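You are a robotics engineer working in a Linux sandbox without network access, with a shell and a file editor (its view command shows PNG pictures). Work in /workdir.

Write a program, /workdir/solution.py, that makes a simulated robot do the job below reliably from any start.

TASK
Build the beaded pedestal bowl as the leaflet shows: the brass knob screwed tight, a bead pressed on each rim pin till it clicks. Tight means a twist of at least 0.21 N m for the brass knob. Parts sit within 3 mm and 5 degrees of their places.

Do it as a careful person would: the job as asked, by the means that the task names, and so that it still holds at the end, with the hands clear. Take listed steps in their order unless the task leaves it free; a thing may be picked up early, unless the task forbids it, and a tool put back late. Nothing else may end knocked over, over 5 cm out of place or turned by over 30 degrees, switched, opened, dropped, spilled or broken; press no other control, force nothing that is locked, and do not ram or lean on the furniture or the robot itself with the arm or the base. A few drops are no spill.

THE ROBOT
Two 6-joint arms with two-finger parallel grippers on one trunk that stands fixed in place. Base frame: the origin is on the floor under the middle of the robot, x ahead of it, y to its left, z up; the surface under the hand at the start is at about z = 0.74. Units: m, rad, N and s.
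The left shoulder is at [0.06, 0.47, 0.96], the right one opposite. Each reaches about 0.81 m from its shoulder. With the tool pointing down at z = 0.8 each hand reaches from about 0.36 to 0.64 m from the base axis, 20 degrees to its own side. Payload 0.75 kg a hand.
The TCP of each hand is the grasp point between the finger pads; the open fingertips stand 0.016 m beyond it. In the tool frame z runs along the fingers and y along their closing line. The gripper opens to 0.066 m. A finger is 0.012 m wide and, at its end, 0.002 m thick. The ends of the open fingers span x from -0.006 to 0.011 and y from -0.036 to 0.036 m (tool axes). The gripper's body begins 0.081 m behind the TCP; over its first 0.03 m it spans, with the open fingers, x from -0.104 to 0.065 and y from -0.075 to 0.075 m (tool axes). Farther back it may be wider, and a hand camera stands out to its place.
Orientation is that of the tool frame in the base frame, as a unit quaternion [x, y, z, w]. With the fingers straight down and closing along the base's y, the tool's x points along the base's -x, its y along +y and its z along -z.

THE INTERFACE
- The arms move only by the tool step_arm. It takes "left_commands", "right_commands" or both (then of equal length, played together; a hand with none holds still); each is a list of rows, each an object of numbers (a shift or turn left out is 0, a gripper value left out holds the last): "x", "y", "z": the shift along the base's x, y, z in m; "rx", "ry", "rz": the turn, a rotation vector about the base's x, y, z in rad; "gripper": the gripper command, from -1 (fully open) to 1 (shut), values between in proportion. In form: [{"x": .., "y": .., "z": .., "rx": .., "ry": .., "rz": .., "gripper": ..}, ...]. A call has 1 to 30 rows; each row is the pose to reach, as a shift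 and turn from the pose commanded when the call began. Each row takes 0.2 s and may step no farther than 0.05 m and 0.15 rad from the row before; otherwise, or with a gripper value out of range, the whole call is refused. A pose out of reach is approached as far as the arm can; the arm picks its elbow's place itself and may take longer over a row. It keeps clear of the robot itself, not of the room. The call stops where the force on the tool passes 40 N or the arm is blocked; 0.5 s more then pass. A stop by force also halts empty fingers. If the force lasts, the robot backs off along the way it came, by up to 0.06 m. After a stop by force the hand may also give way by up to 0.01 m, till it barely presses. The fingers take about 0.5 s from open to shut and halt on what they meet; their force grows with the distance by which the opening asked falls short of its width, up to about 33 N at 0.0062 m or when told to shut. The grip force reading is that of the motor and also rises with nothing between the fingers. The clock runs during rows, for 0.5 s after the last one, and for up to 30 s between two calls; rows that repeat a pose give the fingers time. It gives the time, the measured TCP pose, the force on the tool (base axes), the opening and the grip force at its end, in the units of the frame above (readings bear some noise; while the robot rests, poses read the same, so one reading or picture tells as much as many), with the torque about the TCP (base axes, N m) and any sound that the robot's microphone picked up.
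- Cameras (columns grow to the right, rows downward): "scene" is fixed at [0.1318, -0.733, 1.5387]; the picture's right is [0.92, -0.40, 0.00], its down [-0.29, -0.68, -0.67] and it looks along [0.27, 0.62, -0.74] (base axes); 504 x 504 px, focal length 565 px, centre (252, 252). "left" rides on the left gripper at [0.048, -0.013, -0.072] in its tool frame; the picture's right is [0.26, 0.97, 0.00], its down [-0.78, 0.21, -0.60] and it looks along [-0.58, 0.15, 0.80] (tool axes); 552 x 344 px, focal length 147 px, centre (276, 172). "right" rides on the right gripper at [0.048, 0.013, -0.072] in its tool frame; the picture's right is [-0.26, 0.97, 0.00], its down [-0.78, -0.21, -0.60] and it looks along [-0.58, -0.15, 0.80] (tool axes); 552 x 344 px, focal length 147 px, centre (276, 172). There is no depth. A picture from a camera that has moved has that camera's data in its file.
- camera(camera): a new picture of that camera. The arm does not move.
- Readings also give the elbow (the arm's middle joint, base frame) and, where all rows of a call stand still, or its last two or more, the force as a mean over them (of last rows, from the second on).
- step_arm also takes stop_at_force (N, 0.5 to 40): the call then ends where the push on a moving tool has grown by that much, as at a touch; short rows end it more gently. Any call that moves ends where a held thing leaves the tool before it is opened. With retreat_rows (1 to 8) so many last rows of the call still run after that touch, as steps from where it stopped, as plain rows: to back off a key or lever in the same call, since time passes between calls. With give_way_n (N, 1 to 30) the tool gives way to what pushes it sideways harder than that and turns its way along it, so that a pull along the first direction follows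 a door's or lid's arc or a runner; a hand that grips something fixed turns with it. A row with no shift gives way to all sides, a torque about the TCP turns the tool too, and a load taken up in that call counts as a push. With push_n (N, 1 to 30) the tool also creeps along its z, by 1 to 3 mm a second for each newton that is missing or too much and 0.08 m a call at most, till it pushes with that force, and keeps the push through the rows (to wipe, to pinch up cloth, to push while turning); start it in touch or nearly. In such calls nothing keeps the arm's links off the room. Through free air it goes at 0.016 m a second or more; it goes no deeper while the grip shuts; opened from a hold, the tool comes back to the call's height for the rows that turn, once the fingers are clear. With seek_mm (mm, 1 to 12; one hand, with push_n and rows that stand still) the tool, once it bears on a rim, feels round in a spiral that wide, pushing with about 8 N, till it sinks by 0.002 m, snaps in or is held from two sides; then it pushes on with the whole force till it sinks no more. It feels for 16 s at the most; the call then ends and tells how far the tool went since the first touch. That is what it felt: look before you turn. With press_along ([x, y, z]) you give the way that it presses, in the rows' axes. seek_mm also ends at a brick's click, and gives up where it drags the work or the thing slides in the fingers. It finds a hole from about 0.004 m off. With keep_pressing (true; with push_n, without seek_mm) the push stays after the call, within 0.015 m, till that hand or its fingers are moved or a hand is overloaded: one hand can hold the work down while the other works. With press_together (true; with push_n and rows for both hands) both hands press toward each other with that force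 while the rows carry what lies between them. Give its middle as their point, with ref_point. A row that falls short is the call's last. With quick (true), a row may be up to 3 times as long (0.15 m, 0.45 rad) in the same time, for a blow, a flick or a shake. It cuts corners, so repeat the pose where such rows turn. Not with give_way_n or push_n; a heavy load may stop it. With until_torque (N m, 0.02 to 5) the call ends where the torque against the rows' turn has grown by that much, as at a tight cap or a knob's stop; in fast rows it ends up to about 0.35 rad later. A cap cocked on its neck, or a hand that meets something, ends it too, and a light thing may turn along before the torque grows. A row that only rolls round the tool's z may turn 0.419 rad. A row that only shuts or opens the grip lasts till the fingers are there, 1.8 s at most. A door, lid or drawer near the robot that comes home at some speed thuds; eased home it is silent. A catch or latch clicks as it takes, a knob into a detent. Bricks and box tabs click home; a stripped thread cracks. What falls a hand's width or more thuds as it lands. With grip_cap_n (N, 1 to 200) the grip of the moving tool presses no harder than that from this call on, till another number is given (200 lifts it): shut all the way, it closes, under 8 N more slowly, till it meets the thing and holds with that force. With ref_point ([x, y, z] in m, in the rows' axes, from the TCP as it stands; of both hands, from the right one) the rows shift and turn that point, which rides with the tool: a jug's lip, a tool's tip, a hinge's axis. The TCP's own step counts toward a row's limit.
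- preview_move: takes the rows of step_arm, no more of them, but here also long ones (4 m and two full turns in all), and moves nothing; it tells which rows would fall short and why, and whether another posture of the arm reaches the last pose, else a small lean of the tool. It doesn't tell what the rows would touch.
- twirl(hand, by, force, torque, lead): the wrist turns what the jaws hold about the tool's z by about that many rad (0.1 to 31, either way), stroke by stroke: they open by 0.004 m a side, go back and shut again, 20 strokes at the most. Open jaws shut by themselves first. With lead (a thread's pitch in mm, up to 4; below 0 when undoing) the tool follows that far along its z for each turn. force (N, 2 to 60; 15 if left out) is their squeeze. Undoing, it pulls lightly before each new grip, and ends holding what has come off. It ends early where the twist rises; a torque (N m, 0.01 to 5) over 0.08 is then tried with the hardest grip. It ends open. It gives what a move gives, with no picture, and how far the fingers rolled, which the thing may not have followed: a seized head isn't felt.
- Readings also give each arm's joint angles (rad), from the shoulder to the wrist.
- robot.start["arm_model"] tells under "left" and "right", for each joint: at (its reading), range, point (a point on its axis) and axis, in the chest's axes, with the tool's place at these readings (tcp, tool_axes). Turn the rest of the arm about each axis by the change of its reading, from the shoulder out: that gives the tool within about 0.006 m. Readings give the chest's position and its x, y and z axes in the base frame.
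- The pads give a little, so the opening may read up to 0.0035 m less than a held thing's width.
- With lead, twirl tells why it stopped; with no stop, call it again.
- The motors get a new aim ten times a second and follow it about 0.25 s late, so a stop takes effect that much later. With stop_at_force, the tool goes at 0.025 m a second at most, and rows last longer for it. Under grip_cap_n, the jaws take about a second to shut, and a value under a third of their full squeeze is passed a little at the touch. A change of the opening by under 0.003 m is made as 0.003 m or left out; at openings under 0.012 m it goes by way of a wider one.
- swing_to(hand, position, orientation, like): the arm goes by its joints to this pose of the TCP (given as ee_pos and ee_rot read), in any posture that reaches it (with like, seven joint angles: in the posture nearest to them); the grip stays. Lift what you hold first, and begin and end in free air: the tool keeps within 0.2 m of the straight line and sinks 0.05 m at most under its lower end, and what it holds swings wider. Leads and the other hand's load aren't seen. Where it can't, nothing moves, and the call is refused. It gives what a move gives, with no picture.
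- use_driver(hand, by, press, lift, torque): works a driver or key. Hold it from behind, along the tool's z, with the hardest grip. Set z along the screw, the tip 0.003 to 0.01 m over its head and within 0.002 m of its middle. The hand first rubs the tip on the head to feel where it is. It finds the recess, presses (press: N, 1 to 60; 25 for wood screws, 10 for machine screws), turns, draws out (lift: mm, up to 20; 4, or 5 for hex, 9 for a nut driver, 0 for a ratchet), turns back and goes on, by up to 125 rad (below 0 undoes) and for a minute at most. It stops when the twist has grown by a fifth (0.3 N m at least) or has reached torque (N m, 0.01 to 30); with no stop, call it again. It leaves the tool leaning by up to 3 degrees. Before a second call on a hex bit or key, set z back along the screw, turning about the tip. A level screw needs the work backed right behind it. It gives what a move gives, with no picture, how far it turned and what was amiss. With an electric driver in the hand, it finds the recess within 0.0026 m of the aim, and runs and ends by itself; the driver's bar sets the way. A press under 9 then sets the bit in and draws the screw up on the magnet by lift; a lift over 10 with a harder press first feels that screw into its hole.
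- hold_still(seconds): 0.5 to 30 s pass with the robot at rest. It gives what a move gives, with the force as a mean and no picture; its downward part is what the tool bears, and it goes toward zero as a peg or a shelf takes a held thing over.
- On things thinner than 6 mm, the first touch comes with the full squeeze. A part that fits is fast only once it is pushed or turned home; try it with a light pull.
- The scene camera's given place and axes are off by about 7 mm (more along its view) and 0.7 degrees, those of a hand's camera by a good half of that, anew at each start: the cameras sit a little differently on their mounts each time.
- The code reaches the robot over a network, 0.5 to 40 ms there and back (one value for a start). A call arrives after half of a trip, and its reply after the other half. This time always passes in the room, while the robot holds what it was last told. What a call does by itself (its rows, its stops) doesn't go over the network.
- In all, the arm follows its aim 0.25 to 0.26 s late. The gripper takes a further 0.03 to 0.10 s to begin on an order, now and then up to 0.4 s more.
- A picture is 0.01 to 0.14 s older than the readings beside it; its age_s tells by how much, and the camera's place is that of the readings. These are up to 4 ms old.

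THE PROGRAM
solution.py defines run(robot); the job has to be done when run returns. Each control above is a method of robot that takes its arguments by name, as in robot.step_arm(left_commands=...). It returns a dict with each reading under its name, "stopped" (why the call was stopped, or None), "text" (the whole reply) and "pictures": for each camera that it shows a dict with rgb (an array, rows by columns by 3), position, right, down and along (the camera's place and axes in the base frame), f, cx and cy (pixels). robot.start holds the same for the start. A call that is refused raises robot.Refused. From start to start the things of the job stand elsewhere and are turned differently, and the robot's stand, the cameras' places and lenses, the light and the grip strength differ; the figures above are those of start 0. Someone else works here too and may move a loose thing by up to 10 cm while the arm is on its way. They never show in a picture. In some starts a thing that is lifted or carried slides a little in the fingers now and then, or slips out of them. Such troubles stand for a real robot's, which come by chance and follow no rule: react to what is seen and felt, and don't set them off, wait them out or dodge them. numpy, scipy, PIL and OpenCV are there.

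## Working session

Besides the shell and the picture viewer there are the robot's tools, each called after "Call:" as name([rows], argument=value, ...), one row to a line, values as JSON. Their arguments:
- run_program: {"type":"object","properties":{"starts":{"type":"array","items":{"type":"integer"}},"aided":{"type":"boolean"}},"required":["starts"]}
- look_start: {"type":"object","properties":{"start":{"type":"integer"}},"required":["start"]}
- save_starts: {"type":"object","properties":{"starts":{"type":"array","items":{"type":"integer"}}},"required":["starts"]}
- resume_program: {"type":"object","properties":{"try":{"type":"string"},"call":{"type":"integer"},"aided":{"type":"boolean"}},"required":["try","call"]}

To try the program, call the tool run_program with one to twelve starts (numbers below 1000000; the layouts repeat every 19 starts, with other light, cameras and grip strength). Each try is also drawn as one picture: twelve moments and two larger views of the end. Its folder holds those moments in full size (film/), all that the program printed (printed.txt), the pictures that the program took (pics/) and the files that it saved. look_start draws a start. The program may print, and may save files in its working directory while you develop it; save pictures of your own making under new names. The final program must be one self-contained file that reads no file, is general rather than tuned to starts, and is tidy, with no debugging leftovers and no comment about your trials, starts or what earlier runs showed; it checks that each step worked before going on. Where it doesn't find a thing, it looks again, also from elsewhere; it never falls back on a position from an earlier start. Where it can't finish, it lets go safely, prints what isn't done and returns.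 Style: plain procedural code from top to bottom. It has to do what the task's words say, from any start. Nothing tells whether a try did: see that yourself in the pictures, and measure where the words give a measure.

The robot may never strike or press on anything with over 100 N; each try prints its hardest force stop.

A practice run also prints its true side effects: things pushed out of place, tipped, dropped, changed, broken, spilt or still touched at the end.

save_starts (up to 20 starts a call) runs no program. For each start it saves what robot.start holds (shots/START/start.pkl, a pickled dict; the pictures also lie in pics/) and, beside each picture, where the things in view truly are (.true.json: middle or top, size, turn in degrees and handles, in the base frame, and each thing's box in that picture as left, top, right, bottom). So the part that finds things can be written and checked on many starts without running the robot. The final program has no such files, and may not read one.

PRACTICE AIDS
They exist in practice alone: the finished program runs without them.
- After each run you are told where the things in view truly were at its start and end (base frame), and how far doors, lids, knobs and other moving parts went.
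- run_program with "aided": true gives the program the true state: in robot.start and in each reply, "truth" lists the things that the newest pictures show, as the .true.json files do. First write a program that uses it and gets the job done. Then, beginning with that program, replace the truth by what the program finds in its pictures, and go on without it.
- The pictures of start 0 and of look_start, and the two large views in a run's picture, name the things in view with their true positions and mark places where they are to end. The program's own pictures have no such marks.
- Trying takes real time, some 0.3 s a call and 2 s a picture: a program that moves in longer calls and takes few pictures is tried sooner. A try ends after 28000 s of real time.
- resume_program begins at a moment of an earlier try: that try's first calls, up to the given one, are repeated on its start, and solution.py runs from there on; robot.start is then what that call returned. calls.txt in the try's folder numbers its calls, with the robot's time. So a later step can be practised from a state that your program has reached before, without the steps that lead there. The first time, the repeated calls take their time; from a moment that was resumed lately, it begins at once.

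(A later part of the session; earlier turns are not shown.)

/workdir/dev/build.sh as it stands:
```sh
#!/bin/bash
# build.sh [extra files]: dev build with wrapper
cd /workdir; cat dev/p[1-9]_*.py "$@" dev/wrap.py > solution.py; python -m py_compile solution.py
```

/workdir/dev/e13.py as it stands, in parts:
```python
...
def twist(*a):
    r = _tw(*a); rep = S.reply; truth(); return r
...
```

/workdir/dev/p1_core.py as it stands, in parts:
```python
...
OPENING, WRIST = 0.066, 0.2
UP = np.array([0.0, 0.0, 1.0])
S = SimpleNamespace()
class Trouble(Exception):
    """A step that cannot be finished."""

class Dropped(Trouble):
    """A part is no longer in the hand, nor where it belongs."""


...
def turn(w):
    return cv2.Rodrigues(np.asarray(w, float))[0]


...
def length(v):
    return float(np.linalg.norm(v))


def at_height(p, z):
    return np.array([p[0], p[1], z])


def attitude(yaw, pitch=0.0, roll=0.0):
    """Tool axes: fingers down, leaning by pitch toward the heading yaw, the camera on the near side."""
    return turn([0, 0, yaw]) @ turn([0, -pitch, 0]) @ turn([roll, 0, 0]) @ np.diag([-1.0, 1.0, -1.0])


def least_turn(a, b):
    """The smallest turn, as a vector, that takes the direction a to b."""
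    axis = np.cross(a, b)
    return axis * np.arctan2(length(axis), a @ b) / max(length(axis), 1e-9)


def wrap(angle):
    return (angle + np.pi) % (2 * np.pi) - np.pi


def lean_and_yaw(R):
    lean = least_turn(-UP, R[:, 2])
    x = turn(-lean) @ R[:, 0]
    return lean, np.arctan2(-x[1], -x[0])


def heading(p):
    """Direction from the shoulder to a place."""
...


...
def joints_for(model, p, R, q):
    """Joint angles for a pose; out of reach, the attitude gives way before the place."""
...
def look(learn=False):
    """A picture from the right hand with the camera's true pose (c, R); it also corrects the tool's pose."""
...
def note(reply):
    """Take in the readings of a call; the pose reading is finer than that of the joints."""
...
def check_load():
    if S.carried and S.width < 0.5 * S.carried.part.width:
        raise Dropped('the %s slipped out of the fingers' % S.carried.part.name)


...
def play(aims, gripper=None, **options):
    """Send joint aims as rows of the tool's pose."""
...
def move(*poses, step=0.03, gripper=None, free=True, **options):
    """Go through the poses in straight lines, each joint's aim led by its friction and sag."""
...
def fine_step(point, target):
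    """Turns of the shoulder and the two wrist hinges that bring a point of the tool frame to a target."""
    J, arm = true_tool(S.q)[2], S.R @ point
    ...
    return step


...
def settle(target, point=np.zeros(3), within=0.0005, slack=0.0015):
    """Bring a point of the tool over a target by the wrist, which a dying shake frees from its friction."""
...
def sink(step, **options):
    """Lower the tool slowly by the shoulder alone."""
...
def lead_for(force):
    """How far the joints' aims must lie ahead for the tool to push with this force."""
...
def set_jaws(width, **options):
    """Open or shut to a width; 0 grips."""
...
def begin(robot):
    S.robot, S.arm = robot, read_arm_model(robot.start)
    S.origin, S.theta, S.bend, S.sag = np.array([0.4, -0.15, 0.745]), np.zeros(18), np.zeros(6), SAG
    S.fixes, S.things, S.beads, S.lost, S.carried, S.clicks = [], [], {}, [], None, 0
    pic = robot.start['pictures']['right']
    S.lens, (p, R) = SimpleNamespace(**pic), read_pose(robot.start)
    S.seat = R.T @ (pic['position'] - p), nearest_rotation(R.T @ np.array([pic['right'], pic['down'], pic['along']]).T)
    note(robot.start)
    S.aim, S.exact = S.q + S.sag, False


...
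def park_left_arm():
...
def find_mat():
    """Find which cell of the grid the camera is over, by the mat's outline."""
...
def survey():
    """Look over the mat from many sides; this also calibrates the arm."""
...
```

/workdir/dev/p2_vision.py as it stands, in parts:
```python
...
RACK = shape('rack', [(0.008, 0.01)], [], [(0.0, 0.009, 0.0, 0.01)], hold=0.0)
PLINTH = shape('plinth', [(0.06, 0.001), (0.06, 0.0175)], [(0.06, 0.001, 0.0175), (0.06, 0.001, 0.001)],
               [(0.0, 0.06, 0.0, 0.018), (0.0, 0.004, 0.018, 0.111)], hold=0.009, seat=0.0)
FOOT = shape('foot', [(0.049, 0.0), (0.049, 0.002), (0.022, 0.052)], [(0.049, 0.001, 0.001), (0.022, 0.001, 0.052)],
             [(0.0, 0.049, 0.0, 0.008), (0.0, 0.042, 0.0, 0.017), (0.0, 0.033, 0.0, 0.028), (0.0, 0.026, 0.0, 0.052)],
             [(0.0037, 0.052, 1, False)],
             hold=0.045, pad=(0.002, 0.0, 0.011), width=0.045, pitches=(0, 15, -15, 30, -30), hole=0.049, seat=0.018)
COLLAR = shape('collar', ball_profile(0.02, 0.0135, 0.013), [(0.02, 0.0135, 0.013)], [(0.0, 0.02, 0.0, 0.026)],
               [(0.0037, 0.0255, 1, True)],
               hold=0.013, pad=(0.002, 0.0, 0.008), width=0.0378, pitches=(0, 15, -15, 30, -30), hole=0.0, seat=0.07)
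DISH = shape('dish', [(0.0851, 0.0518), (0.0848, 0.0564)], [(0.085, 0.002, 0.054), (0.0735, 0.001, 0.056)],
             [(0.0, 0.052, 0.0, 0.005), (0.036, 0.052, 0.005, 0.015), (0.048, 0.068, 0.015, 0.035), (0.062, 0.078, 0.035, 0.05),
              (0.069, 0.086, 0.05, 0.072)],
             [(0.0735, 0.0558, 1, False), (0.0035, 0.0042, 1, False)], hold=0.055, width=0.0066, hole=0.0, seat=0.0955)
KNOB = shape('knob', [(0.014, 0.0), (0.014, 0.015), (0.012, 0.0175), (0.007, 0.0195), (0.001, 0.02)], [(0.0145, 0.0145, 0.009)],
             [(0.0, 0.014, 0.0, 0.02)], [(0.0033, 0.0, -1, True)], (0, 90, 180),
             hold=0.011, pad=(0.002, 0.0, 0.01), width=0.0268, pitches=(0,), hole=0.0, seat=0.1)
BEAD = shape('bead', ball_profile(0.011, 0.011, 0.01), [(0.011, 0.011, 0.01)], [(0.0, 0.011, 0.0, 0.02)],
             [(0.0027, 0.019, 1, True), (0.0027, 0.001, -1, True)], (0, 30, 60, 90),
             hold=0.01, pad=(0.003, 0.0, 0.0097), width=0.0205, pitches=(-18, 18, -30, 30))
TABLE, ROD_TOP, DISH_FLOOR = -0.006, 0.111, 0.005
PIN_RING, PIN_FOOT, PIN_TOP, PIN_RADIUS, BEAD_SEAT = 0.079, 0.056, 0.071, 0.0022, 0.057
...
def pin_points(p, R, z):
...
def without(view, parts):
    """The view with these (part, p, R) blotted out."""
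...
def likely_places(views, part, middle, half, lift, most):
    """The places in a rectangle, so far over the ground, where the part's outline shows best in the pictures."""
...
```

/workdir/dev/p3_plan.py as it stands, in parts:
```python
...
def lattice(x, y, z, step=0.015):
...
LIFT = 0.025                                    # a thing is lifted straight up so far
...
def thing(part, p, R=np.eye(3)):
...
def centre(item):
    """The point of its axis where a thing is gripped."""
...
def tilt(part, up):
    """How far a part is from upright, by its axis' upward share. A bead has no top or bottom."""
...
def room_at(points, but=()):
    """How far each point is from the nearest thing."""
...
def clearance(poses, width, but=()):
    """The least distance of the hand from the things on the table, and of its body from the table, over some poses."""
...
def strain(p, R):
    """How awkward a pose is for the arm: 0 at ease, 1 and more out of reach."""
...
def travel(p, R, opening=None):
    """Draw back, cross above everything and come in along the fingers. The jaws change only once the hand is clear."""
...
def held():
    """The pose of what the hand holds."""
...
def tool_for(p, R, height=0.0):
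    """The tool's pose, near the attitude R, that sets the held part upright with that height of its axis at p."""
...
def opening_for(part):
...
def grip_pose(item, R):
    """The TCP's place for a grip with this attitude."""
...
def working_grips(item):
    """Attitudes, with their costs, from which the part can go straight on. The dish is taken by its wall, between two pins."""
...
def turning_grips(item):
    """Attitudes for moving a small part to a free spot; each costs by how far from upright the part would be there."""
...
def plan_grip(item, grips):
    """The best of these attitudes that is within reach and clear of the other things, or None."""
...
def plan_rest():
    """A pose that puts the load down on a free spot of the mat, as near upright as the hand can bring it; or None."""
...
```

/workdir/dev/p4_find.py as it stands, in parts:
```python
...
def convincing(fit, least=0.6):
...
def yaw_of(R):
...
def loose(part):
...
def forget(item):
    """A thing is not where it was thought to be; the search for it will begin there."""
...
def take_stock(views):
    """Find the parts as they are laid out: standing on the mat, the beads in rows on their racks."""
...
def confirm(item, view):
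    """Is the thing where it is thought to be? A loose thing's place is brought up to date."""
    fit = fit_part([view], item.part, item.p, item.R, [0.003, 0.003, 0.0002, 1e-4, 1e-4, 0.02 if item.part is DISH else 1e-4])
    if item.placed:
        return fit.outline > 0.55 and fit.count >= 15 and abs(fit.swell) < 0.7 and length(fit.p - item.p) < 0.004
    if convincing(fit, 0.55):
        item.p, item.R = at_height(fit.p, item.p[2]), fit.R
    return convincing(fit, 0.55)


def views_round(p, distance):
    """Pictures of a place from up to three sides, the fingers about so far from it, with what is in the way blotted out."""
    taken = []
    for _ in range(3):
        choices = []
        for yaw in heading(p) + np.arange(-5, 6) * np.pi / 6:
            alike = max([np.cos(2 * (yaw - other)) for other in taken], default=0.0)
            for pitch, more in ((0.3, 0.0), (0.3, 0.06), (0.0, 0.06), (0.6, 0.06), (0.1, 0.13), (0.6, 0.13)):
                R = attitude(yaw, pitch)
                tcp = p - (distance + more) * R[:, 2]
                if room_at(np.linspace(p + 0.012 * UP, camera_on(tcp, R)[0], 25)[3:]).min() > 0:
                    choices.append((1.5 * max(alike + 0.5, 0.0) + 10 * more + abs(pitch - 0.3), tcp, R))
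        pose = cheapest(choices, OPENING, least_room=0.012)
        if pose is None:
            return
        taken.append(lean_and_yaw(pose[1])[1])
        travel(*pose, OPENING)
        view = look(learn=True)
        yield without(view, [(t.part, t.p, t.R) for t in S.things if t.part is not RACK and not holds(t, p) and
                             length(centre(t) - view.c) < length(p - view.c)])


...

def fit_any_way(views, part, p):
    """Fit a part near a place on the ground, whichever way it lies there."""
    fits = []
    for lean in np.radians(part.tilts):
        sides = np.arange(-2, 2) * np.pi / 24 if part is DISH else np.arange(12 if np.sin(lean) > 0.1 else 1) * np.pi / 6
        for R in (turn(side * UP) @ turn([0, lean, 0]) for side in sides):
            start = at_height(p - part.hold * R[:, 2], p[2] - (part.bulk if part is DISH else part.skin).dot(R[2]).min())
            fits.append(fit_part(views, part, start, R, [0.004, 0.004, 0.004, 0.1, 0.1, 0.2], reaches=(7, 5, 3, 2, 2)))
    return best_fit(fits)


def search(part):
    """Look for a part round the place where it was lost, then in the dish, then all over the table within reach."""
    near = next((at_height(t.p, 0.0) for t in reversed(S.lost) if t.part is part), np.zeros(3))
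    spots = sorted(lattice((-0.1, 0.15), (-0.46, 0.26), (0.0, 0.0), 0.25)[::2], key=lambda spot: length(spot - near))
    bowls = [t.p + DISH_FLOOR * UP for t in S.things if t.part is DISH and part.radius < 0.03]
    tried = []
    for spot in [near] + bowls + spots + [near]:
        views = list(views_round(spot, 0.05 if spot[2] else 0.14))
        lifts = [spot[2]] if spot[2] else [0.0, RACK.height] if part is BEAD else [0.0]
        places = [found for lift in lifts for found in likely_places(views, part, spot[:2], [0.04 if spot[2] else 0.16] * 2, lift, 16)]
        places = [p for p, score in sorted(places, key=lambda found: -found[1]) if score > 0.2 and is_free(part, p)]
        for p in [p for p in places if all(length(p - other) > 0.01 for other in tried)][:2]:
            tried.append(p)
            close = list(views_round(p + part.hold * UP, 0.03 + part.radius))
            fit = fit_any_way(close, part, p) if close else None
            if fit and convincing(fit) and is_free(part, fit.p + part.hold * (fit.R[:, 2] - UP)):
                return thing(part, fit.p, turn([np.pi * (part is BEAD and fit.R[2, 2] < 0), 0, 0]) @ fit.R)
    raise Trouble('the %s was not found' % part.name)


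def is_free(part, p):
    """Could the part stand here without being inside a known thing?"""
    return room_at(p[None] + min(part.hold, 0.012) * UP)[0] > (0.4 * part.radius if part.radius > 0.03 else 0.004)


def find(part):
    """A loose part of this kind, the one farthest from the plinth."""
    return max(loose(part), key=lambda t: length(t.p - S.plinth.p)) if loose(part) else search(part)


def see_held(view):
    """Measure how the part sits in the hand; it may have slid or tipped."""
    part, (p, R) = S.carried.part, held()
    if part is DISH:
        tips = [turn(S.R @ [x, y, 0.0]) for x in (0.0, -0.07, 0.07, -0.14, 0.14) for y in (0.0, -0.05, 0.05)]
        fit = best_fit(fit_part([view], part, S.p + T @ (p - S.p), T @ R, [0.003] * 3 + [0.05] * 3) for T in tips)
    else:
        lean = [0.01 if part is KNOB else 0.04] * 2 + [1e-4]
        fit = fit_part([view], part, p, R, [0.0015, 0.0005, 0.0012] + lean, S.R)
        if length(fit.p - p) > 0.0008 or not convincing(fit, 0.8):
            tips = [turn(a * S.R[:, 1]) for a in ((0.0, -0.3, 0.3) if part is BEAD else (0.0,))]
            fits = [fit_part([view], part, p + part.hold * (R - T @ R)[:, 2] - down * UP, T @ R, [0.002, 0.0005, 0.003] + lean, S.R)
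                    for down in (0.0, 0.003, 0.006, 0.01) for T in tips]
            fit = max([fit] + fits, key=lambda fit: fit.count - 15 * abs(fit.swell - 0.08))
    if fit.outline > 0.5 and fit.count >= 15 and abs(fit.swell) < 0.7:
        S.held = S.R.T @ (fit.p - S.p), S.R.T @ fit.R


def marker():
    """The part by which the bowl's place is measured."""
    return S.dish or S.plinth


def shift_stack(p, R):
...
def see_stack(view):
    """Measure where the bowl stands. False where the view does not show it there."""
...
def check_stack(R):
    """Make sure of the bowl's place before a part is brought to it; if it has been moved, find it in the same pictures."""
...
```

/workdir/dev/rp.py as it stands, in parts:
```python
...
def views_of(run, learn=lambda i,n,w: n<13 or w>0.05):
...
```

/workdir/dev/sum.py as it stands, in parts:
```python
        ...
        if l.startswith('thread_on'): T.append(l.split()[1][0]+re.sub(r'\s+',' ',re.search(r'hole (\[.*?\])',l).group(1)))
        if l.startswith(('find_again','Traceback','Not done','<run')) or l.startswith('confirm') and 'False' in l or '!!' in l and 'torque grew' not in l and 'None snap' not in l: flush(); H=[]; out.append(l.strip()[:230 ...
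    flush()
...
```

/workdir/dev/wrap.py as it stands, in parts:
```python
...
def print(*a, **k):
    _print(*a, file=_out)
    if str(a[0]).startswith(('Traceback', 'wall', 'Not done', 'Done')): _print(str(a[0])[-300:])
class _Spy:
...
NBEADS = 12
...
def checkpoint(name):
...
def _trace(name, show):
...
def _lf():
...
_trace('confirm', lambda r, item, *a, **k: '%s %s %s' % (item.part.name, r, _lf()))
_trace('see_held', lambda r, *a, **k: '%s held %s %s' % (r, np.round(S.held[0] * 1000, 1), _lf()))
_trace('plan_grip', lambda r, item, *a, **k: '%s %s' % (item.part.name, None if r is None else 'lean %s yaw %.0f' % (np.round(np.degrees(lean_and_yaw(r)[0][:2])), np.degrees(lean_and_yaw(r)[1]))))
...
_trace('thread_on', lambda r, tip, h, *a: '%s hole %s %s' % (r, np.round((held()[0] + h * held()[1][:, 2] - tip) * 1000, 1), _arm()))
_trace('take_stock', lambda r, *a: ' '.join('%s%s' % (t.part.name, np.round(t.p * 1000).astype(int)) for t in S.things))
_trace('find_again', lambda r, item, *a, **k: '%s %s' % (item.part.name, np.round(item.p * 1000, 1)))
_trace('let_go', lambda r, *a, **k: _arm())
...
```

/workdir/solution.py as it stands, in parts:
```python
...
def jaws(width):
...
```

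```bash
cd /workdir/dev; python - <<'E'
def sub(s,a,b):
    assert s.count(a)==1,(a,s.count(a)); return s.replace(a,b)
s=open('p4_find.py').read()
a=s.index("        view = look(learn=True)\n        yield"); b=s.index("def fit_any_way")
s=s[:a]+"        yield look(learn=True)\n\n\n"+s[b:]
s=sub(s,"the fingers about so far from it, with what is in the way blotted out.","the fingers about so far from it.")
a=s.index("def search("); b=s.index("def find(part)")
s=s[:a]+'''def is_free(part, p):
    """Could the part stand here without being inside a known thing?"""
    return room_at(p[None] + min(part.hold, 0.012) * UP)[0] > (0.4 * part.radius if part.radius > 0.03 else 0.004)


def places_round(part, spot):
    """Where the part may be, the likeliest first, by pictures of a spot on the ground or in the dish."""
    if spot[2] > 0:
        views, half, lifts = list(views_round(spot, 0.06)), 0.04, [spot[2]]
    else:
        cover = [(DISH, S.dish.p, S.dish.R)] if S.dish else []
        views, half, lifts = [without(view, cover) for view in views_round(spot, 0.14)], 0.16, [0.0, RACK.height][:1 + (part is BEAD)]
    places = [found for lift in lifts for found in likely_places(views, part, spot[:2], (half, half), lift, 25)]
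    return [p for p, score in sorted(places, key=lambda found: -found[1]) if score > 0.2 and is_free(part, p)]


def search(part):
    """Look for a part round the place where it was lost, then in the dish, then all over the table within reach."""
    near = next((at_height(t.p, 0.0) for t in reversed(S.lost) if t.part is part), np.zeros(3))
    spots = sorted(lattice((-0.1, 0.15), (-0.46, 0.26), (0.0, 0.0), 0.25)[::2], key=lambda spot: length(spot - near))
    bowls = [t.p + DISH_FLOOR * UP for t in S.things if t.part is DISH and part is not FOOT and part is not PLINTH]
    tried = []
    for spot in [near] + bowls + spots:
        for p in [p for p in places_round(part, spot) if all(length(p - other) > 0.01 for other in tried)][:2]:
            tried.append(p)
            views = list(views_round(p + part.hold * UP, 0.03 + part.radius))
            fit = fit_any_way(views, part, p) if views else None
            if fit and convincing(fit) and is_free(part, fit.p + part.hold * (fit.R[:, 2] - UP)):
                return thing(part, fit.p, fit.R)
    raise Trouble('the %s was not found' % part.name)


'''+s[b:]
s=sub(s,'''    if item.placed:
        return fit.outline > 0.55 and fit.count >= 15 and abs(fit.swell) < 0.7 and length(fit.p - item.p) < 0.004
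    if convincing(fit, 0.55):
        item.p, item.R = at_height(fit.p, item.p[2]), fit.R
    return convincing(fit, 0.55)
''','''    if item.placed or item.R[2, 2] < 0.9:
        fit.ring = np.nan
    there = convincing(fit, 0.55) and not (item.placed and length(fit.p - item.p) > 0.004)
    if there and not item.placed:
        item.p, item.R = at_height(fit.p, item.p[2]), fit.R
    return there
''')
open('p4_find.py','w').write(s)
s=open('p1_core.py').read()
s=sub(s,'''class Dropped(Trouble):
    """A part is no longer in the hand, nor where it belongs."""''','''class Dropped(Exception):
    """A part has slipped out of the fingers."""''')
s=sub(s,"raise Dropped('the %s slipped out of the fingers' % S.carried.part.name)","raise Dropped")
s=sub(s,"S.fixes, S.things, S.beads, S.lost, S.carried, S.clicks = [], [], {}, [], None, 0","S.fixes, S.things, S.lost, S.beads, S.dish, S.carried, S.clicks = [], [], [], {}, None, None, 0")
open('p1_core.py','w').write(s)
E
cat > p5_job.py <<'E'


# ---------------------------------------------------------------- handling

STROKE, THREAD = 2.4, 0.001                     # the wrist's roll to either side, the thread's pitch
SNUG, TIGHT, AMPLE = 0.14, 0.275, 0.31          # torques: that ends a stroke, that will do, that ends the tightening
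KNOB_PROUD, BEAD_PROUD = 0.005, 0.007           # a loose knob stands so far over its seat, a loose bead's top over its pin
FINGER_END, DISH_WALL = np.array([0.003, 0.0, 0.016]), 0.535


def grip(item, R):
    """Pick a thing up; it is looked at again just before the jaws shut. False where it is not there or not caught."""
    part = item.part
    travel(grip_pose(item, R) - 0.04 * R[:, 2], R, opening_for(part))
    if not confirm(item, look(learn=True)):
        return False
    move((grip_pose(item, R), R), step=0.012)
    if not confirm(item, look()):
        return False
    settle(grip_pose(item, R), within=0.0007)
    set_jaws(0.0)
    if abs(S.width - part.width) > 0.003:
        set_jaws(opening_for(part))
        return False
    p, axes = S.R.T @ (item.p - S.p), S.R.T @ item.R
    if part is DISH:   # its wall settles along the fingers
        slant = least_turn(axes[:, 2], -UP)
        tip = turn(slant * (1 - DISH_WALL / length(slant)))
        p, axes = tip @ p, tip @ axes
    else:              # the jaws centre it
        p[1] = -part.hold * axes[1, 2]
    S.carried, S.held = item, (p, axes)
    move((S.p + (1.6 if part is DISH else 1.0) * LIFT * UP, R), step=0.012)
    see_held(look())
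    return True


def let_go():
    item, S.carried = S.carried, None
    item.p, item.R = held()
    set_jaws(opening_for(item.part))


def set_aside():
    """Put the load down on a free spot. How it comes to lie has to be seen afresh."""
    item, pose = S.carried, plan_rest()
    if pose is None:
        raise Trouble('there is no free spot for the ' + item.part.name)
    travel(pose[0] + LIFT * UP, pose[1])
    look()
    move((pose[0] + 0.006 * UP, pose[1]), step=0.006)
    move((pose[0] - 0.001 * UP, pose[1]), step=0.002, free=False)
    let_go()
    forget(item)


def fetch(part):
    """Pick up a part of this kind. One that has tumbled or lies in a tight place is first moved to a free spot."""
    for _ in range(10):
        item = find(part)
        R = plan_grip(item, working_grips(item))
        ready = R is not None
        R = R if ready else plan_grip(item, turning_grips(item))
        if R is None:
            raise Trouble('there is no way to grip the ' + part.name)
        if not grip(item, R):
            forget(item)
        elif ready:
            return item
        else:
            set_aside()
    raise Trouble('the %s could not be picked up' % part.name)


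def fell_into_place(item, seat):
    """After a slip: is the part on its rod or pin?"""
    if length((item.p - seat)[:2]) > 0.02:
        return False
    item.p, item.R, item.placed = seat, turn(yaw_of(item.R) * UP), True
    return any(confirm(item, view) for view in views_round(centre(item), 0.04 + item.part.radius))


def bring(part, put_on, seat):
    """Fetch a part and put it on; seat() gives its place. After a miss or a slip, begin with it anew."""
    for _ in range(4):
        try:
            item = fetch(part)
            if put_on(item):
                break
            set_aside()
        except Dropped:
            item, S.carried = S.carried, None
            item.p, item.R = held()
            print('The %s slipped out of the fingers.' % part.name)
            note(S.robot.hold_still(seconds=3))
            if fell_into_place(item, seat()):
                break
            forget(item)
    else:
        raise Trouble('the %s would not go on' % part.name)
    item.p, item.R, item.placed = seat(), turn(yaw_of(item.R) * UP), True
    return item


def thread_on(tip, height, depth):
    """From just above, lower the held part's hole (at that height of its axis) over a tip. True where it went on."""
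    hole = S.held[0] + height * S.held[1][:, 2]
    settle(tip, hole, 0.0004, slack=1.0)
    for _ in range(2):
        sink(fine_step(hole, tip - depth * UP)[1])
        if (S.p + S.R @ hole)[2] < tip[2] - 0.55 * depth:
            return True
    return False


def lower_onto(tip, R, height, depth):
    """Bring the held part's hole down over the rod or a pin; tip() gives its end. After a miss, try round about."""
    for attempt in range(6):
        aside = 0.0012 * (attempt > 1) * np.array([np.cos(2.4 * attempt), np.sin(2.4 * attempt), 0.0])
        if attempt % 3 == 0:
            check_stack(R)
            travel(*tool_for(tip() + 0.018 * UP, R))
        see_held(look())
        move(tool_for(tip() + 0.005 * UP, R, height), step=0.005)
        view = look()
        see_held(view)
        if S.dish:
            see_stack(view)
        if thread_on(tip() + aside, height, depth):
            return True
        move(tool_for(tip() + 0.018 * UP, R, height), free=False)
    return False


def on_axis(z):
    return at_height(S.plinth.p, z)


def slide_down_rod(item):
    """Slide the held part down the rod, turned as the plinth is, and let go once it is seen on its seat."""
    part = item.part
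    R = tool_for(S.p, turn(-wrap(12 * yaw_of(held()[1])) / 12 * UP) @ S.R)[1]
    if not lower_onto(lambda: on_axis(ROD_TOP), R, part.hole, 0.007):
        return False
    for press in (0.002, 0.005, 0.008):
        p, R = tool_for(on_axis(part.seat), R)
        if S.p[2] > p[2] + 0.008:
            move((p + 0.006 * UP, R), step=0.005, free=False)
        move((p - press * UP, R), step=0.002, free=False)
        see_held(look())
        if held()[0][2] < part.seat + 0.003:
            let_go()
            return True
    move((S.p + (ROD_TOP - part.seat + 0.01) * UP, R), step=0.008, free=False)
    return False


def stack(part):
    item = bring(part, slide_down_rod, lambda: on_axis(part.seat))
    if part is DISH:
        S.dish = item


def bearing_down(turns):
    """Aims that turn the gripped knob about the rod and bear down on it, so that the plinth stays put."""
    yaw, q, lead, aims = lean_and_yaw(S.R)[1], S.q, lead_for(-7 * UP), []
    for by in turns:
        R = attitude(yaw - by)
        q = joints_for(true_tool, at_height(S.plinth.p - R @ KNOB.pad, S.p[2]), R, q)
        aims.append(q + S.sag + lead)
    return aims


def stroke():
    """Turn the knob as far as the wrist goes. True where it came snug on the way."""
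    by = STROKE - S.q[5]
    aims = bearing_down(np.linspace(0.0, by, int(by / 0.12) + 2))
    play(aims[:1])
    play(aims[1:], until_torque=SNUG)
    return 'torque' in (S.reply['stopped'] or '')


def tighten(felt):
    """Turn on in small steps, each felt at rest. Gives the torque that the knob has borne twice so far."""
    play(bearing_down([0.0]))
    for _ in range(14):
        play([S.aim + [0.0, 0.0, 0.0, 0.0, 0.0, 0.04]])
        felt.append(S.reply['right_wrist_torque'][2])
        if sorted(felt)[-2] > AMPLE:
            break
    return np.mean(sorted(felt)[-2:])


def grip_knob_anew(item, R):
    """Let go, turn the wrist back and grip again, clear of the dish's floor."""
    for _ in range(3):
        set_jaws(opening_for(KNOB))
        play([joints_for(true_tool, S.p + 0.006 * UP, S.R, S.q) + S.sag])
        play([np.r_[S.aim[:5], -STROKE]])
        settle(grip_pose(item, R) + 0.001 * UP, slack=0.001)
        set_jaws(0.0)
        if abs(S.width - KNOB.width) < 0.003:
            return
    raise Trouble('the knob is not between the fingers')


def screw_down():
    """Run the knob down its thread in strokes, then tighten it till it withstands the twist."""
    R = attitude(heading(S.plinth.p) + STROKE)
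    item = bring(KNOB, lambda _: lower_onto(lambda: on_axis(ROD_TOP), R, 0.0, 0.007), lambda: on_axis(KNOB.seat + KNOB_PROUD))
    if not S.carried:
        travel(grip_pose(item, R) + 0.01 * UP, R, opening_for(KNOB))
        look(learn=True)
        grip_knob_anew(item, R)
    S.carried, felt, torques = None, [0.0], []
    for _ in range(16):
        start, snug = S.q[5], stroke()
        item.p = on_axis(max(item.p[2] - THREAD * (S.q[5] - start) / (2 * np.pi), KNOB.seat))
        grip_knob_anew(item, R)
        if snug:
            torques.append(tighten(felt))
            if torques[-1] > (TIGHT if len(torques) < 4 else 0.24):
                set_jaws(opening_for(KNOB))
                return
    set_jaws(opening_for(KNOB))
    raise Trouble('the knob did not come tight')


def pin_at(k, z=PIN_TOP):
    return pin_points(S.dish.p, S.dish.R, z)[k]


def plan_pin(k):
    """The best attitude for setting the held bead on a pin."""
    best, least, upright = None, np.inf, tool_for(pin_at(k), S.R)[1]
    for a in np.arange(24) * np.pi / 12:
        R = turn(a * UP) @ upright
        p = pin_at(k, PIN_FOOT) - R @ S.held[0]
        room = clearance([(p, R), (p + 0.015 * UP, R)], opening_for(BEAD), [S.carried, S.dish])
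        cost = max(strain(p, R), strain(p + 0.045 * UP, R)) + 100 * max(0.008 - room, 0.0) + 0.1 * abs(wrap(a))
        if cost < least:
            best, least = R, cost
    return best


def set_on_pin(k):
    on = lower_onto(lambda: pin_at(k), plan_pin(k), 0.0, 0.011)
    if on:
        let_go()
    return on


def plan_press(top):
    """The attitude for pressing on a bead: the fingers' ends level, the camera on the side of the dish."""
    choices = [(attitude(heading(top) - hand * np.pi / 2, 0.0, hand * lean), lean) for hand in (1, -1) for lean in (0.0, 0.12, 0.25, 0.35)]
    return min(choices, key=lambda c: strain(top + 0.035 * UP - c[0] @ FINGER_END, c[0]) + 1.5 * c[1] + c[0][:, 0] @ (top - S.dish.p))[0]


def press_bead(k):
    """Press on the bead with the shut fingers, harder and harder till it clicks. A lean inward keeps the bowl from tipping."""
    R, clicks = plan_press(pin_at(k) + BEAD_PROUD * UP), S.clicks
    travel(pin_at(k) + (BEAD_PROUD + 0.012) * UP - R @ FINGER_END, R, 0.0)
    see_stack(look(learn=True))
    top, inward = pin_at(k) + BEAD_PROUD * UP, at_height(S.dish.p - pin_at(k), 0.0) / PIN_RING
    settle(top, FINGER_END, 0.0008, slack=1.0)
    sink(fine_step(FINGER_END, top - 0.002 * UP)[1])
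    for force in range(5, 38, 4):
        end = S.p + S.R @ FINGER_END
        if S.clicks > clicks or S.reply['stopped'] or end[2] < top[2] - 0.0055:
            break
        q = joints_for(true_tool, at_height(top, end[2]) - S.R @ FINGER_END, S.R, S.q)
        play([q + S.sag + lead_for(force * (0.1 * inward - UP))] * 2)
    move((S.p + 0.02 * UP, S.R), free=False)


def fit_bead(k):
    """Set a bead on a pin and press it till it clicks. Without a click, see whether it is there and try again."""
    clicks = S.clicks
    for _ in range(4):
        if k not in S.beads:
            S.beads[k] = bring(BEAD, lambda _: set_on_pin(k), lambda: pin_at(k, BEAD_SEAT))
        if S.clicks == clicks:
            press_bead(k)
        if S.clicks > clicks:
            return
        if not any(confirm(S.beads[k], view) for view in views_round(centre(S.beads[k]), 0.05)):
            forget(S.beads.pop(k))
    raise Trouble('the bead did not click')


def withdraw():
    """Put down what the hand holds and take it clear of the work."""
    try:
        if S.carried:
            set_aside()
    except (Dropped, Trouble):
        let_go()
    travel(np.array([-0.05, -0.2, 0.25]), attitude(0.0), OPENING)


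def run(robot):
    quarters_first = (0, 3, 6, 9, 1, 2, 4, 5, 7, 8, 10, 11)
    undone = ['foot', 'collar', 'dish', 'knob'] + ['bead %d' % (k + 1) for k in quarters_first]
    begin(robot)
    try:
        park_left_arm()
        find_mat()
        take_stock(survey())
        S.plinth, *_ = [(loose(part) or [search(part)])[0] for part in (PLINTH, DISH, FOOT)]
        S.plinth.placed = True
        checkpoint('stock')
        for part in (FOOT, COLLAR, DISH):
            stack(part)
            undone.remove(part.name)
        checkpoint('dish')
        screw_down()
        undone.remove('knob')
        checkpoint('knob')
        for k in quarters_first[:NBEADS]:
            try:
                fit_bead(k)
                undone.remove('bead %d' % (k + 1))
            except Trouble as trouble:
                print('Pin %d: %s.' % (k + 1, trouble))
                withdraw()
            checkpoint('bead%d' % k)
    except (Trouble, robot.Refused) as trouble:
        print('Stopped: %s.' % trouble)
    withdraw()
    print('Not done: ' + ', '.join(undone) if undone else 'Done.')
E
python - <<'E'
w=open('/workdir/dev/wrap.py').read()
w=w.replace("if str(a[0]).startswith(('Traceback', 'wall', 'Not done', 'Done'))","if str(a[0]).startswith(('Traceback', 'wall', 'Not done', 'Done', 'Stopped', 'Pin ', 'The '))")
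w=w.replace("_trace('see_held', lambda r, *a, **k: '%s held %s %s' % (r, np.round(S.held[0] * 1000, 1), _lf()))","_trace('see_held', lambda r, *a, **k: 'True held %s tilt %s' % (np.round(S.held[0] * 1000, 1), np.round(np.degrees(held()[1][:2, 2]), 1)) + ' last ' + _lf()[_lf().index('sw'):])")
w=w.replace("_trace('take_stock', lambda r, *a: ' '.join('%s%s' % (t.part.name, np.round(t.p * 1000).astype(int)) for t in S.things))","_trace('take_stock', lambda r, *a: ' '.join('%s%s' % (t.part.name, np.round(t.p * 1000).astype(int)) for t in S.things if t.part is not RACK))")
w=w.replace("_trace('find_again', lambda r, item, *a, **k: '%s %s' % (item.part.name, np.round(item.p * 1000, 1)))","""_trace('search', lambda r, part: '%s centre %s axis %s' % (part.name, np.round(centre(r) * 1000, 1), r.R[:, 2]))
_trace('places_round', lambda r, part, spot: '%s %s -> %s' % (part.name, np.round(spot * 1000), [np.round(p * 1000).astype(int).tolist() for p in r[:5]]))
_trace('fit_any_way', lambda f, views, part, p: '%d views centre %s axis %s sw %.2f out %.2f ring %.2f pins %.2f n %d' % (len(views), np.round((f.p + part.hold * f.R[:, 2]) * 1000, 1), f.R[:, 2], f.swell, f.outline, f.ring, f.pins, f.count))
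_trace('plan_rest', lambda r: None if r is None else 'tcp %s lean %s tilt %.0f' % (np.round(r[0] * 1000), np.round(np.degrees(lean_and_yaw(r[1])[0][:2])), np.degrees(tilt(S.carried.part, (r[1] @ S.held[1])[2, 2]))))
_trace('fell_into_place', lambda r, item, seat: '%s %s' % (r, np.round(item.p * 1000)))
_trace('slide_down_rod', lambda r, item: '%s %s off %s' % (r, item.part.name, np.round((item.p - on_axis(item.part.seat)) * 1000, 1)))""")
open('/workdir/dev/wrap.py','w').write(w)
u=open('/workdir/dev/sum.py').read().replace("l.startswith(('find_again','Traceback','Not done','<run'))","l.startswith(('search','places_round','fit_any','plan_rest','fell_','The ','Pin ','Stopped','Traceback','Not done','<run','INJ','    NOW','slide_down_rod False'))")
open('/workdir/dev/sum.py','w').write(u)
E
./build.sh; cat > t2.py <<'E'
from rp import *
import time
for run,parts in (('032_start1',(BEAD,KNOB)),('032_start9',(BEAD,KNOB)),('032_start2',(BEAD,KNOB))):
    V=views_of(run,learn=lambda i,n,w: n<13); ks=sorted(V)
    S.things=[]; take_stock([V[k] for k in ks[1:12]]); print(run,[(n,sum(t.part.name==n for t in S.things)) for n in 'plinth foot collar dish knob bead rack'.split()])
    for part in parts:
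      for vs in ((ks[-11],ks[-10],ks[-8]),(ks[-8],ks[-7],ks[-1])):
        t=time.time(); L=likely_places([V[k] for k in vs],part,(0,-0.2) if vs[0]==ks[-11] else (-.05,0),(0.2,0.2),0.0,25)
        print(part.name,'%.1fs'%(time.time()-t),[(np.round(p[:2]*1000).astype(int).tolist(),round(float(s),2)) for p,s in L if s>.15 and (is_free(part,p) or part is KNOB)][:7])
E
python t2.py
```

```text
032_start1 [('plinth', 1), ('foot', 1), ('collar', 1), ('dish', 1), ('knob', 1), ('bead', 12), ('rack', 48)]
bead 0.1s [([-59, -241], 0.7), ([22, -235], 0.68), ([-53, -49], 0.53), ([-68, -214], 0.2), ([136, -340], 0.2), ([-140, -337], 0.2), ([1, -211], 0.19)]
bead 0.1s [([-52, -50], 0.72), ([-46, 52], 0.54), ([-70, 37], 0.44), ([-229, -11], 0.25), ([-7, 46], 0.24), ([-46, 64], 0.24), ([131, 13], 0.23)]
knob 0.1s [([22, -235], 0.58), ([-59, -241], 0.57), ([-53, -49], 0.53), ([-92, -133], 0.5), ([52, -133], 0.45), ([-20, -133], 0.44), ([-20, -193], 0.35)]
knob 0.1s [([-55, -50], 0.68), ([-43, 52], 0.58), ([-73, 31], 0.54), ([-91, -134], 0.37), ([53, -197], 0.36), ([-19, -134], 0.34), ([5, 4], 0.33)]
032_start9 [('plinth', 1), ('foot', 1), ('collar', 1), ('dish', 1), ('knob', 1), ('bead', 12), ('rack', 48)]
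bead 0.1s [([19, -115], 0.72), ([4, -301], 0.68), ([-62, -253], 0.67), ([-68, -298], 0.53), ([-110, -79], 0.52), ([-113, -67], 0.27), ([40, -370], 0.23)]
bead 0.1s [([20, -116], 0.71), ([-112, -77], 0.67), ([-67, 34], 0.44), ([-79, 67], 0.27), ([-1, 49], 0.26), ([-58, 25], 0.25), ([131, 19], 0.25)]
knob 0.1s [([19, -118], 0.62), ([-110, -76], 0.57), ([-62, -253], 0.53), ([1, -304], 0.49), ([-92, -133], 0.49), ([52, -133], 0.47), ([-20, -133], 0.46)]
knob 0.1s [([-112, -77], 0.7), ([20, -116], 0.57), ([-64, 28], 0.51), ([5, 4], 0.39), ([-91, -134], 0.37), ([53, -197], 0.36), ([-19, -134], 0.32)]
032_start2 [('plinth', 1), ('foot', 1), ('collar', 1), ('dish', 1), ('knob', 1), ('bead', 12), ('rack', 48)]
bead 0.1s [([-44, -31], 0.44), ([43, -376], 0.27), ([-41, -19], 0.21), ([22, -370], 0.21), ([136, -340], 0.2), ([-140, -337], 0.2)]
bead 0.1s [([-46, -29], 0.66), ([-34, -29], 0.32), ([80, 163], 0.28), ([131, 13], 0.25), ([-229, -11], 0.24), ([20, 154], 0.22)]
knob 0.1s [([-44, -31], 0.56), ([-92, -133], 0.49), ([52, -133], 0.47), ([-17, -133], 0.44), ([-20, -190], 0.31), ([55, -190], 0.3), ([-92, -190], 0.29)]
knob 0.1s [([-43, -29], 0.79), ([-82, 37], 0.5), ([-91, -134], 0.39), ([53, -197], 0.37), ([-19, -134], 0.35), ([53, -140], 0.3), ([-16, -200], 0.3)]
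```

```bash
cd /workdir/dev
cat > inject.py <<'E'

# ---- development: injected troubles ----
import os as _os
_START = int(_os.getcwd().split('start')[-1]); _rng = np.random.default_rng(_START)
PLAN = eval(open('/workdir/dev/plan.txt').read()).get(_START, {})
NBEADS = PLAN.get('n', 1)
_drops = list(PLAN.get('drops', []))     # (part name, which call after the grip, share of the rows)
_count = [0]
_getattr = _Spy.__getattr__
def _spy_getattr(self, name):
    f = _getattr(self, name)
    if name != 'step_arm': return f
    def call(**kw):
        if not S.carried: _count[0] = 0
        elif _drops and _drops[0][0] == S.carried.part.name and S.width > 0.003:
            _count[0] += 1
            if _count[0] > _drops[0][1]:
                rows = kw['right_commands']; k = max(1, int(_drops.pop(0)[2] * len(rows)))
                rows = [dict(r) for r in rows[:k + 1]]; rows[-1]['gripper'] = jaws(S.carried.part.width + 0.008)
                if len(rows) > 2: rows[-2]['gripper'] = rows[-1]['gripper']
                f(right_commands=rows); r = dict(f(right_commands=[dict(gripper=1.0)])); r['stopped'] = 'injected slip'
                print('INJ drop', S.carried.part.name, 'tcp base', r['right_ee_pos']); _count[0] = 0
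                return r
        return f(**kw)
    return call
_Spy.__getattr__ = _spy_getattr
_find, _search = find, search
_searched = [0]
def find(part):
    if part is BEAD and not PLAN.get('late') and sum(t.part is BEAD for t in S.things) < 12 and _searched[0] < 6:
        _searched[0] += 1
        return search(part)
    return _find(part)
_checkpoint = checkpoint
def checkpoint(name):
    _checkpoint(name)
    if name == 'stock':
        for pname, to in PLAN.get('moves', []):
            part = globals()[pname.upper()]; item = fetch(part); old = S.things.index(item) if False else None
            was = [t for t in _stock if t[0] is item][0]
            R = S.R; p = tool_for(np.array(to), R)
            travel(p[0] + 0.02 * UP, p[1]); look(); move((p[0] - 0.001 * UP, p[1]), step=0.003, free=False); let_go()
            travel(at_height(S.p, 0.2), S.R); item.p, item.R = was[1], was[2]
            print('INJ moved', pname, to)
_take = take_stock
def take_stock(views):
    global _stock
    _take(views); _stock = [(t, t.p, t.R) for t in S.things]
E
cat > build.sh <<'E'
#!/bin/bash
# build.sh [-i] [extra files]: dev build with wrapper (-i: with injected troubles)
cd /workdir; I=""; if [ "$1" = "-i" ]; then I=dev/inject.py; shift; fi
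cat dev/p[1-9]_*.py "$@" dev/wrap.py $I > solution.py; python -m py_compile solution.py
E
cat > plan.txt <<'E'
{1: dict(n=1, drops=[('knob',1,0.9),('bead',2,0.8)]),
 2: dict(n=1, moves=[('knob',(-0.035,0.02,0.0))], drops=[('bead',1,0.5)]),
 9: dict(n=1, drops=[('foot',1,0.9),('collar',2,0.3),('dish',1,0.7),('knob',3,0.5)]),
 5: dict(n=2, drops=[('knob',2,0.3),('bead',1,0.9)]),
}
E
./build.sh -i
```

```text
(no output)
```

Call:
run_program(starts=[1,2,9,5])

```text
start 1: the program ran to its end; ended at 527 s after 280 calls; force stops 8, the hardest at 63 N; side effects: none; picture: runs/033_start1/film.png
truly, at the start (base frame, m): marble plinth middle [0.453, -0.147, 0.801], turned -90.0 degrees; flared foot middle [0.318, -0.022, 0.772], turned -90.0 degrees; wooden collar middle [0.303, -0.117, 0.759], turned -90.0 degrees; fluted dish middle [0.453, 0.108, 0.781], turned -90.0 degrees; brass knob middle [0.303, -0.197, 0.756], turned -90.0 degrees; rim bead middle [0.313, -0.287, 0.766], turned -90.0 degrees; rim bead middle [0.313, -0.339, 0.766], turned -90.0 degrees; rim bead middle [0.313, -0.391, 0.766], turned -90.0 degrees; rim bead middle [0.313, -0.443, 0.766], turned -90.0 degrees; rim bead middle [0.383, -0.287, 0.766], turned -90.0 degrees; rim bead middle [0.383, -0.339, 0.766], turned -90.0 degrees; rim bead middle [0.383, -0.391, 0.766], turned -90.0 degrees; rim bead middle [0.383, -0.443, 0.766], turned -90.0 degrees; rim bead middle [0.453, -0.287, 0.766], turned -90.0 degrees; rim bead middle [0.453, -0.339, 0.766], turned -90.0 degrees; rim bead middle [0.453, -0.391, 0.766], turned -90.0 degrees
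truly, at the end (base frame, m): marble plinth middle [0.453, -0.147, 0.801], turned -90.0 degrees; flared foot middle [0.453, -0.147, 0.79], turned -90.0 degrees; wooden collar middle [0.453, -0.147, 0.829], turned -90.0 degrees; fluted dish middle [0.453, -0.147, 0.878], turned -90.0 degrees; brass knob middle [0.304, -0.194, 0.756], turned -90.0 degrees; rim bead middle [0.313, -0.287, 0.766], turned -90.0 degrees; rim bead middle [0.313, -0.339, 0.766], turned -90.0 degrees; rim bead middle [0.313, -0.391, 0.766], turned -21.0 degrees; rim bead middle [0.313, -0.443, 0.766], turned -90.0 degrees; rim bead middle [0.383, -0.287, 0.766], turned -90.0 degrees; rim bead middle [0.383, -0.339, 0.766], turned -90.0 degrees; rim bead middle [0.383, -0.391, 0.766], turned -90.0 degrees; rim bead middle [0.383, -0.443, 0.766], turned -90.0 degrees; rim bead middle [0.453, -0.287, 0.766], turned -90.0 degrees; rim bead middle [0.453, -0.339, 0.766], turned -90.0 degrees; rim bead middle [0.453, -0.391, 0.766], turned -90.0 degrees
The knob slipped out of the fingers.
Stopped: there is no way to grip the knob.
Not done: knob, bead 1, bead 4, bead 7, bead 10, bead 2, bead 3, bead 5, bead 6, bead 8, bead 9, bead 11, bead 12
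wall 448 cpu 39

start 2: the program ran to its end; ended at 887 s after 422 calls; force stops 0; side effects: none; picture: runs/033_start2/film.png
truly, at the start (base frame, m): marble plinth middle [0.453, -0.147, 0.801], turned -90.0 degrees; flared foot middle [0.318, -0.022, 0.772], turned -90.0 degrees; wooden collar middle [0.303, -0.117, 0.759], turned -90.0 degrees; fluted dish middle [0.453, 0.108, 0.781], turned -90.0 degrees; brass knob middle [0.303, -0.197, 0.756], turned -90.0 degrees; rim bead middle [0.313, -0.287, 0.766], turned -90.0 degrees; rim bead middle [0.313, -0.339, 0.766], turned -90.0 degrees; rim bead middle [0.313, -0.391, 0.766], turned -90.0 degrees; rim bead middle [0.313, -0.443, 0.766], turned -90.0 degrees; rim bead middle [0.383, -0.287, 0.766], turned -90.0 degrees; rim bead middle [0.383, -0.339, 0.766], turned -90.0 degrees; rim bead middle [0.383, -0.391, 0.766], turned -90.0 degrees; rim bead middle [0.383, -0.443, 0.766], turned -90.0 degrees; rim bead middle [0.453, -0.287, 0.766], turned -90.0 degrees; rim bead middle [0.453, -0.339, 0.766], turned -90.0 degrees; rim bead middle [0.453, -0.391, 0.766], turned -90.0 degrees
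truly, at the end (base frame, m): marble plinth middle [0.453, -0.147, 0.801], turned -90.0 degrees; flared foot middle [0.453, -0.147, 0.79], turned -90.0 degrees; wooden collar middle [0.453, -0.147, 0.829], turned -90.0 degrees; fluted dish middle [0.452, -0.148, 0.878], turned -90.0 degrees; brass knob middle [0.367, -0.128, 0.756], turned -90.0 degrees; rim bead middle [0.313, -0.287, 0.766], turned -90.0 degrees; rim bead middle [0.313, -0.339, 0.766], turned -90.0 degrees; rim bead middle [0.313, -0.391, 0.766], turned -90.0 degrees; rim bead middle [0.313, -0.443, 0.766], turned -90.0 degrees; rim bead middle [0.383, -0.287, 0.766], turned -90.0 degrees; rim bead middle [0.383, -0.339, 0.766], turned -90.0 degrees; rim bead middle [0.383, -0.391, 0.766], turned -90.0 degrees; rim bead middle [0.383, -0.443, 0.766], turned -90.0 degrees; rim bead middle [0.453, -0.287, 0.766], turned -90.0 degrees; rim bead middle [0.453, -0.339, 0.766], turned -90.0 degrees; rim bead middle [0.453, -0.391, 0.766], turned -90.0 degrees
Stopped: the knob was not found.
Not done: knob, bead 1, bead 4, bead 7, bead 10, bead 2, bead 3, bead 5, bead 6, bead 8, bead 9, bead 11, bead 12
wall 669 cpu 71

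start 9: the program ran to its end; ended at 813 s after 474 calls; force stops 19, the hardest at 63 N; side effects: bowl board is still touched; picture: runs/033_start9/film.png
truly, at the start (base frame, m): marble plinth middle [0.453, -0.147, 0.801], turned -90.0 degrees; flared foot middle [0.318, -0.022, 0.772], turned -90.0 degrees; wooden collar middle [0.303, -0.117, 0.759], turned -90.0 degrees; fluted dish middle [0.453, 0.108, 0.781], turned -90.0 degrees; brass knob middle [0.303, -0.197, 0.756], turned -90.0 degrees; rim bead middle [0.313, -0.287, 0.766], turned -90.0 degrees; rim bead middle [0.313, -0.339, 0.766], turned -90.0 degrees; rim bead middle [0.313, -0.391, 0.766], turned -90.0 degrees; rim bead middle [0.313, -0.443, 0.766], turned -90.0 degrees; rim bead middle [0.383, -0.287, 0.766], turned -90.0 degrees; rim bead middle [0.383, -0.339, 0.766], turned -90.0 degrees; rim bead middle [0.383, -0.391, 0.766], turned -90.0 degrees; rim bead middle [0.383, -0.443, 0.766], turned -90.0 degrees; rim bead middle [0.453, -0.287, 0.766], turned -90.0 degrees; rim bead middle [0.453, -0.339, 0.766], turned -90.0 degrees; rim bead middle [0.453, -0.391, 0.766], turned -90.0 degrees
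truly, at the end (base frame, m): marble plinth middle [0.659, -0.127, 0.801], turned -67.0 degrees; flared foot middle [0.66, -0.127, 0.79], turned -66.0 degrees; wooden collar middle [0.66, -0.127, 0.829], turned -27.0 degrees; fluted dish middle [0.646, -0.123, 0.878], turned 42.0 degrees; brass knob middle [0.622, -0.123, 0.847], turned -40.0 degrees; rim bead middle [0.639, -0.323, 0.757], turned 79.0 degrees; rim bead middle [0.606, -0.358, 0.766], turned -65.0 degrees; rim bead middle [0.626, -0.406, 0.766], turned -67.0 degrees; rim bead middle [0.647, -0.454, 0.766], turned -67.0 degrees; rim bead middle [0.65, -0.282, 0.766], turned -110.0 degrees; rim bead middle [0.67, -0.33, 0.766], turned -92.0 degrees; rim bead middle [0.691, -0.378, 0.766], turned -67.0 degrees; rim bead middle [0.711, -0.426, 0.766], turned -67.0 degrees; rim bead middle [0.714, -0.255, 0.766], turned -67.0 degrees; rim bead middle [0.988, -0.205, 0.751], turned -146.0 degrees; rim bead middle [0.755, -0.351, 0.766], turned -67.0 degrees
The foot slipped out of the fingers.
The collar slipped out of the fingers.
The dish slipped out of the fingers.
The knob slipped out of the fingers.
Stopped: row 1 steps farther than a row can; nothing moved.
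olution.py", line 1478, in call
    r = f(**kw)
           ~~~~~~~~~~~~^^
Refused: row 1 steps farther than a row can; nothing moved

wall 865 cpu 84

start 5: the program ran to its end; ended at 878 s after 419 calls; force stops 0; side effects: none; picture: runs/033_start5/film.png
truly, at the start (base frame, m): marble plinth middle [0.453, -0.147, 0.801], turned -90.0 degrees; flared foot middle [0.318, -0.022, 0.772], turned -90.0 degrees; wooden collar middle [0.303, -0.117, 0.759], turned -90.0 degrees; fluted dish middle [0.453, 0.108, 0.781], turned -90.0 degrees; brass knob middle [0.303, -0.197, 0.756], turned -90.0 degrees; rim bead middle [0.313, -0.287, 0.766], turned -90.0 degrees; rim bead middle [0.313, -0.339, 0.766], turned -90.0 degrees; rim bead middle [0.313, -0.391, 0.766], turned -90.0 degrees; rim bead middle [0.313, -0.443, 0.766], turned -90.0 degrees; rim bead middle [0.383, -0.287, 0.766], turned -90.0 degrees; rim bead middle [0.383, -0.339, 0.766], turned -90.0 degrees; rim bead middle [0.383, -0.391, 0.766], turned -90.0 degrees; rim bead middle [0.383, -0.443, 0.766], turned -90.0 degrees; rim bead middle [0.453, -0.287, 0.766], turned -90.0 degrees; rim bead middle [0.453, -0.339, 0.766], turned -90.0 degrees; rim bead middle [0.453, -0.391, 0.766], turned -90.0 degrees
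truly, at the end (base frame, m): marble plinth middle [0.453, -0.147, 0.801], turned -90.0 degrees; flared foot middle [0.452, -0.147, 0.79], turned -90.0 degrees; wooden collar middle [0.453, -0.147, 0.829], turned -90.0 degrees; fluted dish middle [0.453, -0.147, 0.878], turned -89.0 degrees; brass knob middle [0.332, -0.189, 0.756], turned -88.0 degrees; rim bead middle [0.313, -0.287, 0.766], turned -90.0 degrees; rim bead middle [0.313, -0.339, 0.766], turned -90.0 degrees; rim bead middle [0.313, -0.391, 0.766], turned -90.0 degrees; rim bead middle [0.313, -0.443, 0.766], turned -90.0 degrees; rim bead middle [0.383, -0.287, 0.766], turned -90.0 degrees; rim bead middle [0.383, -0.339, 0.766], turned -90.0 degrees; rim bead middle [0.383, -0.391, 0.766], turned -90.0 degrees; rim bead middle [0.383, -0.443, 0.766], turned -90.0 degrees; rim bead middle [0.453, -0.287, 0.766], turned -90.0 degrees; rim bead middle [0.453, -0.339, 0.766], turned -90.0 degrees; rim bead middle [0.453, -0.391, 0.766], turned -90.0 degrees
The knob slipped out of the fingers.
Stopped: the knob was not found.
Not done: knob, bead 1, bead 4, bead 7, bead 10, bead 2, bead 3, bead 5, bead 6, bead 8, bead 9, bead 11, bead 12
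wall 648 cpu 70
```

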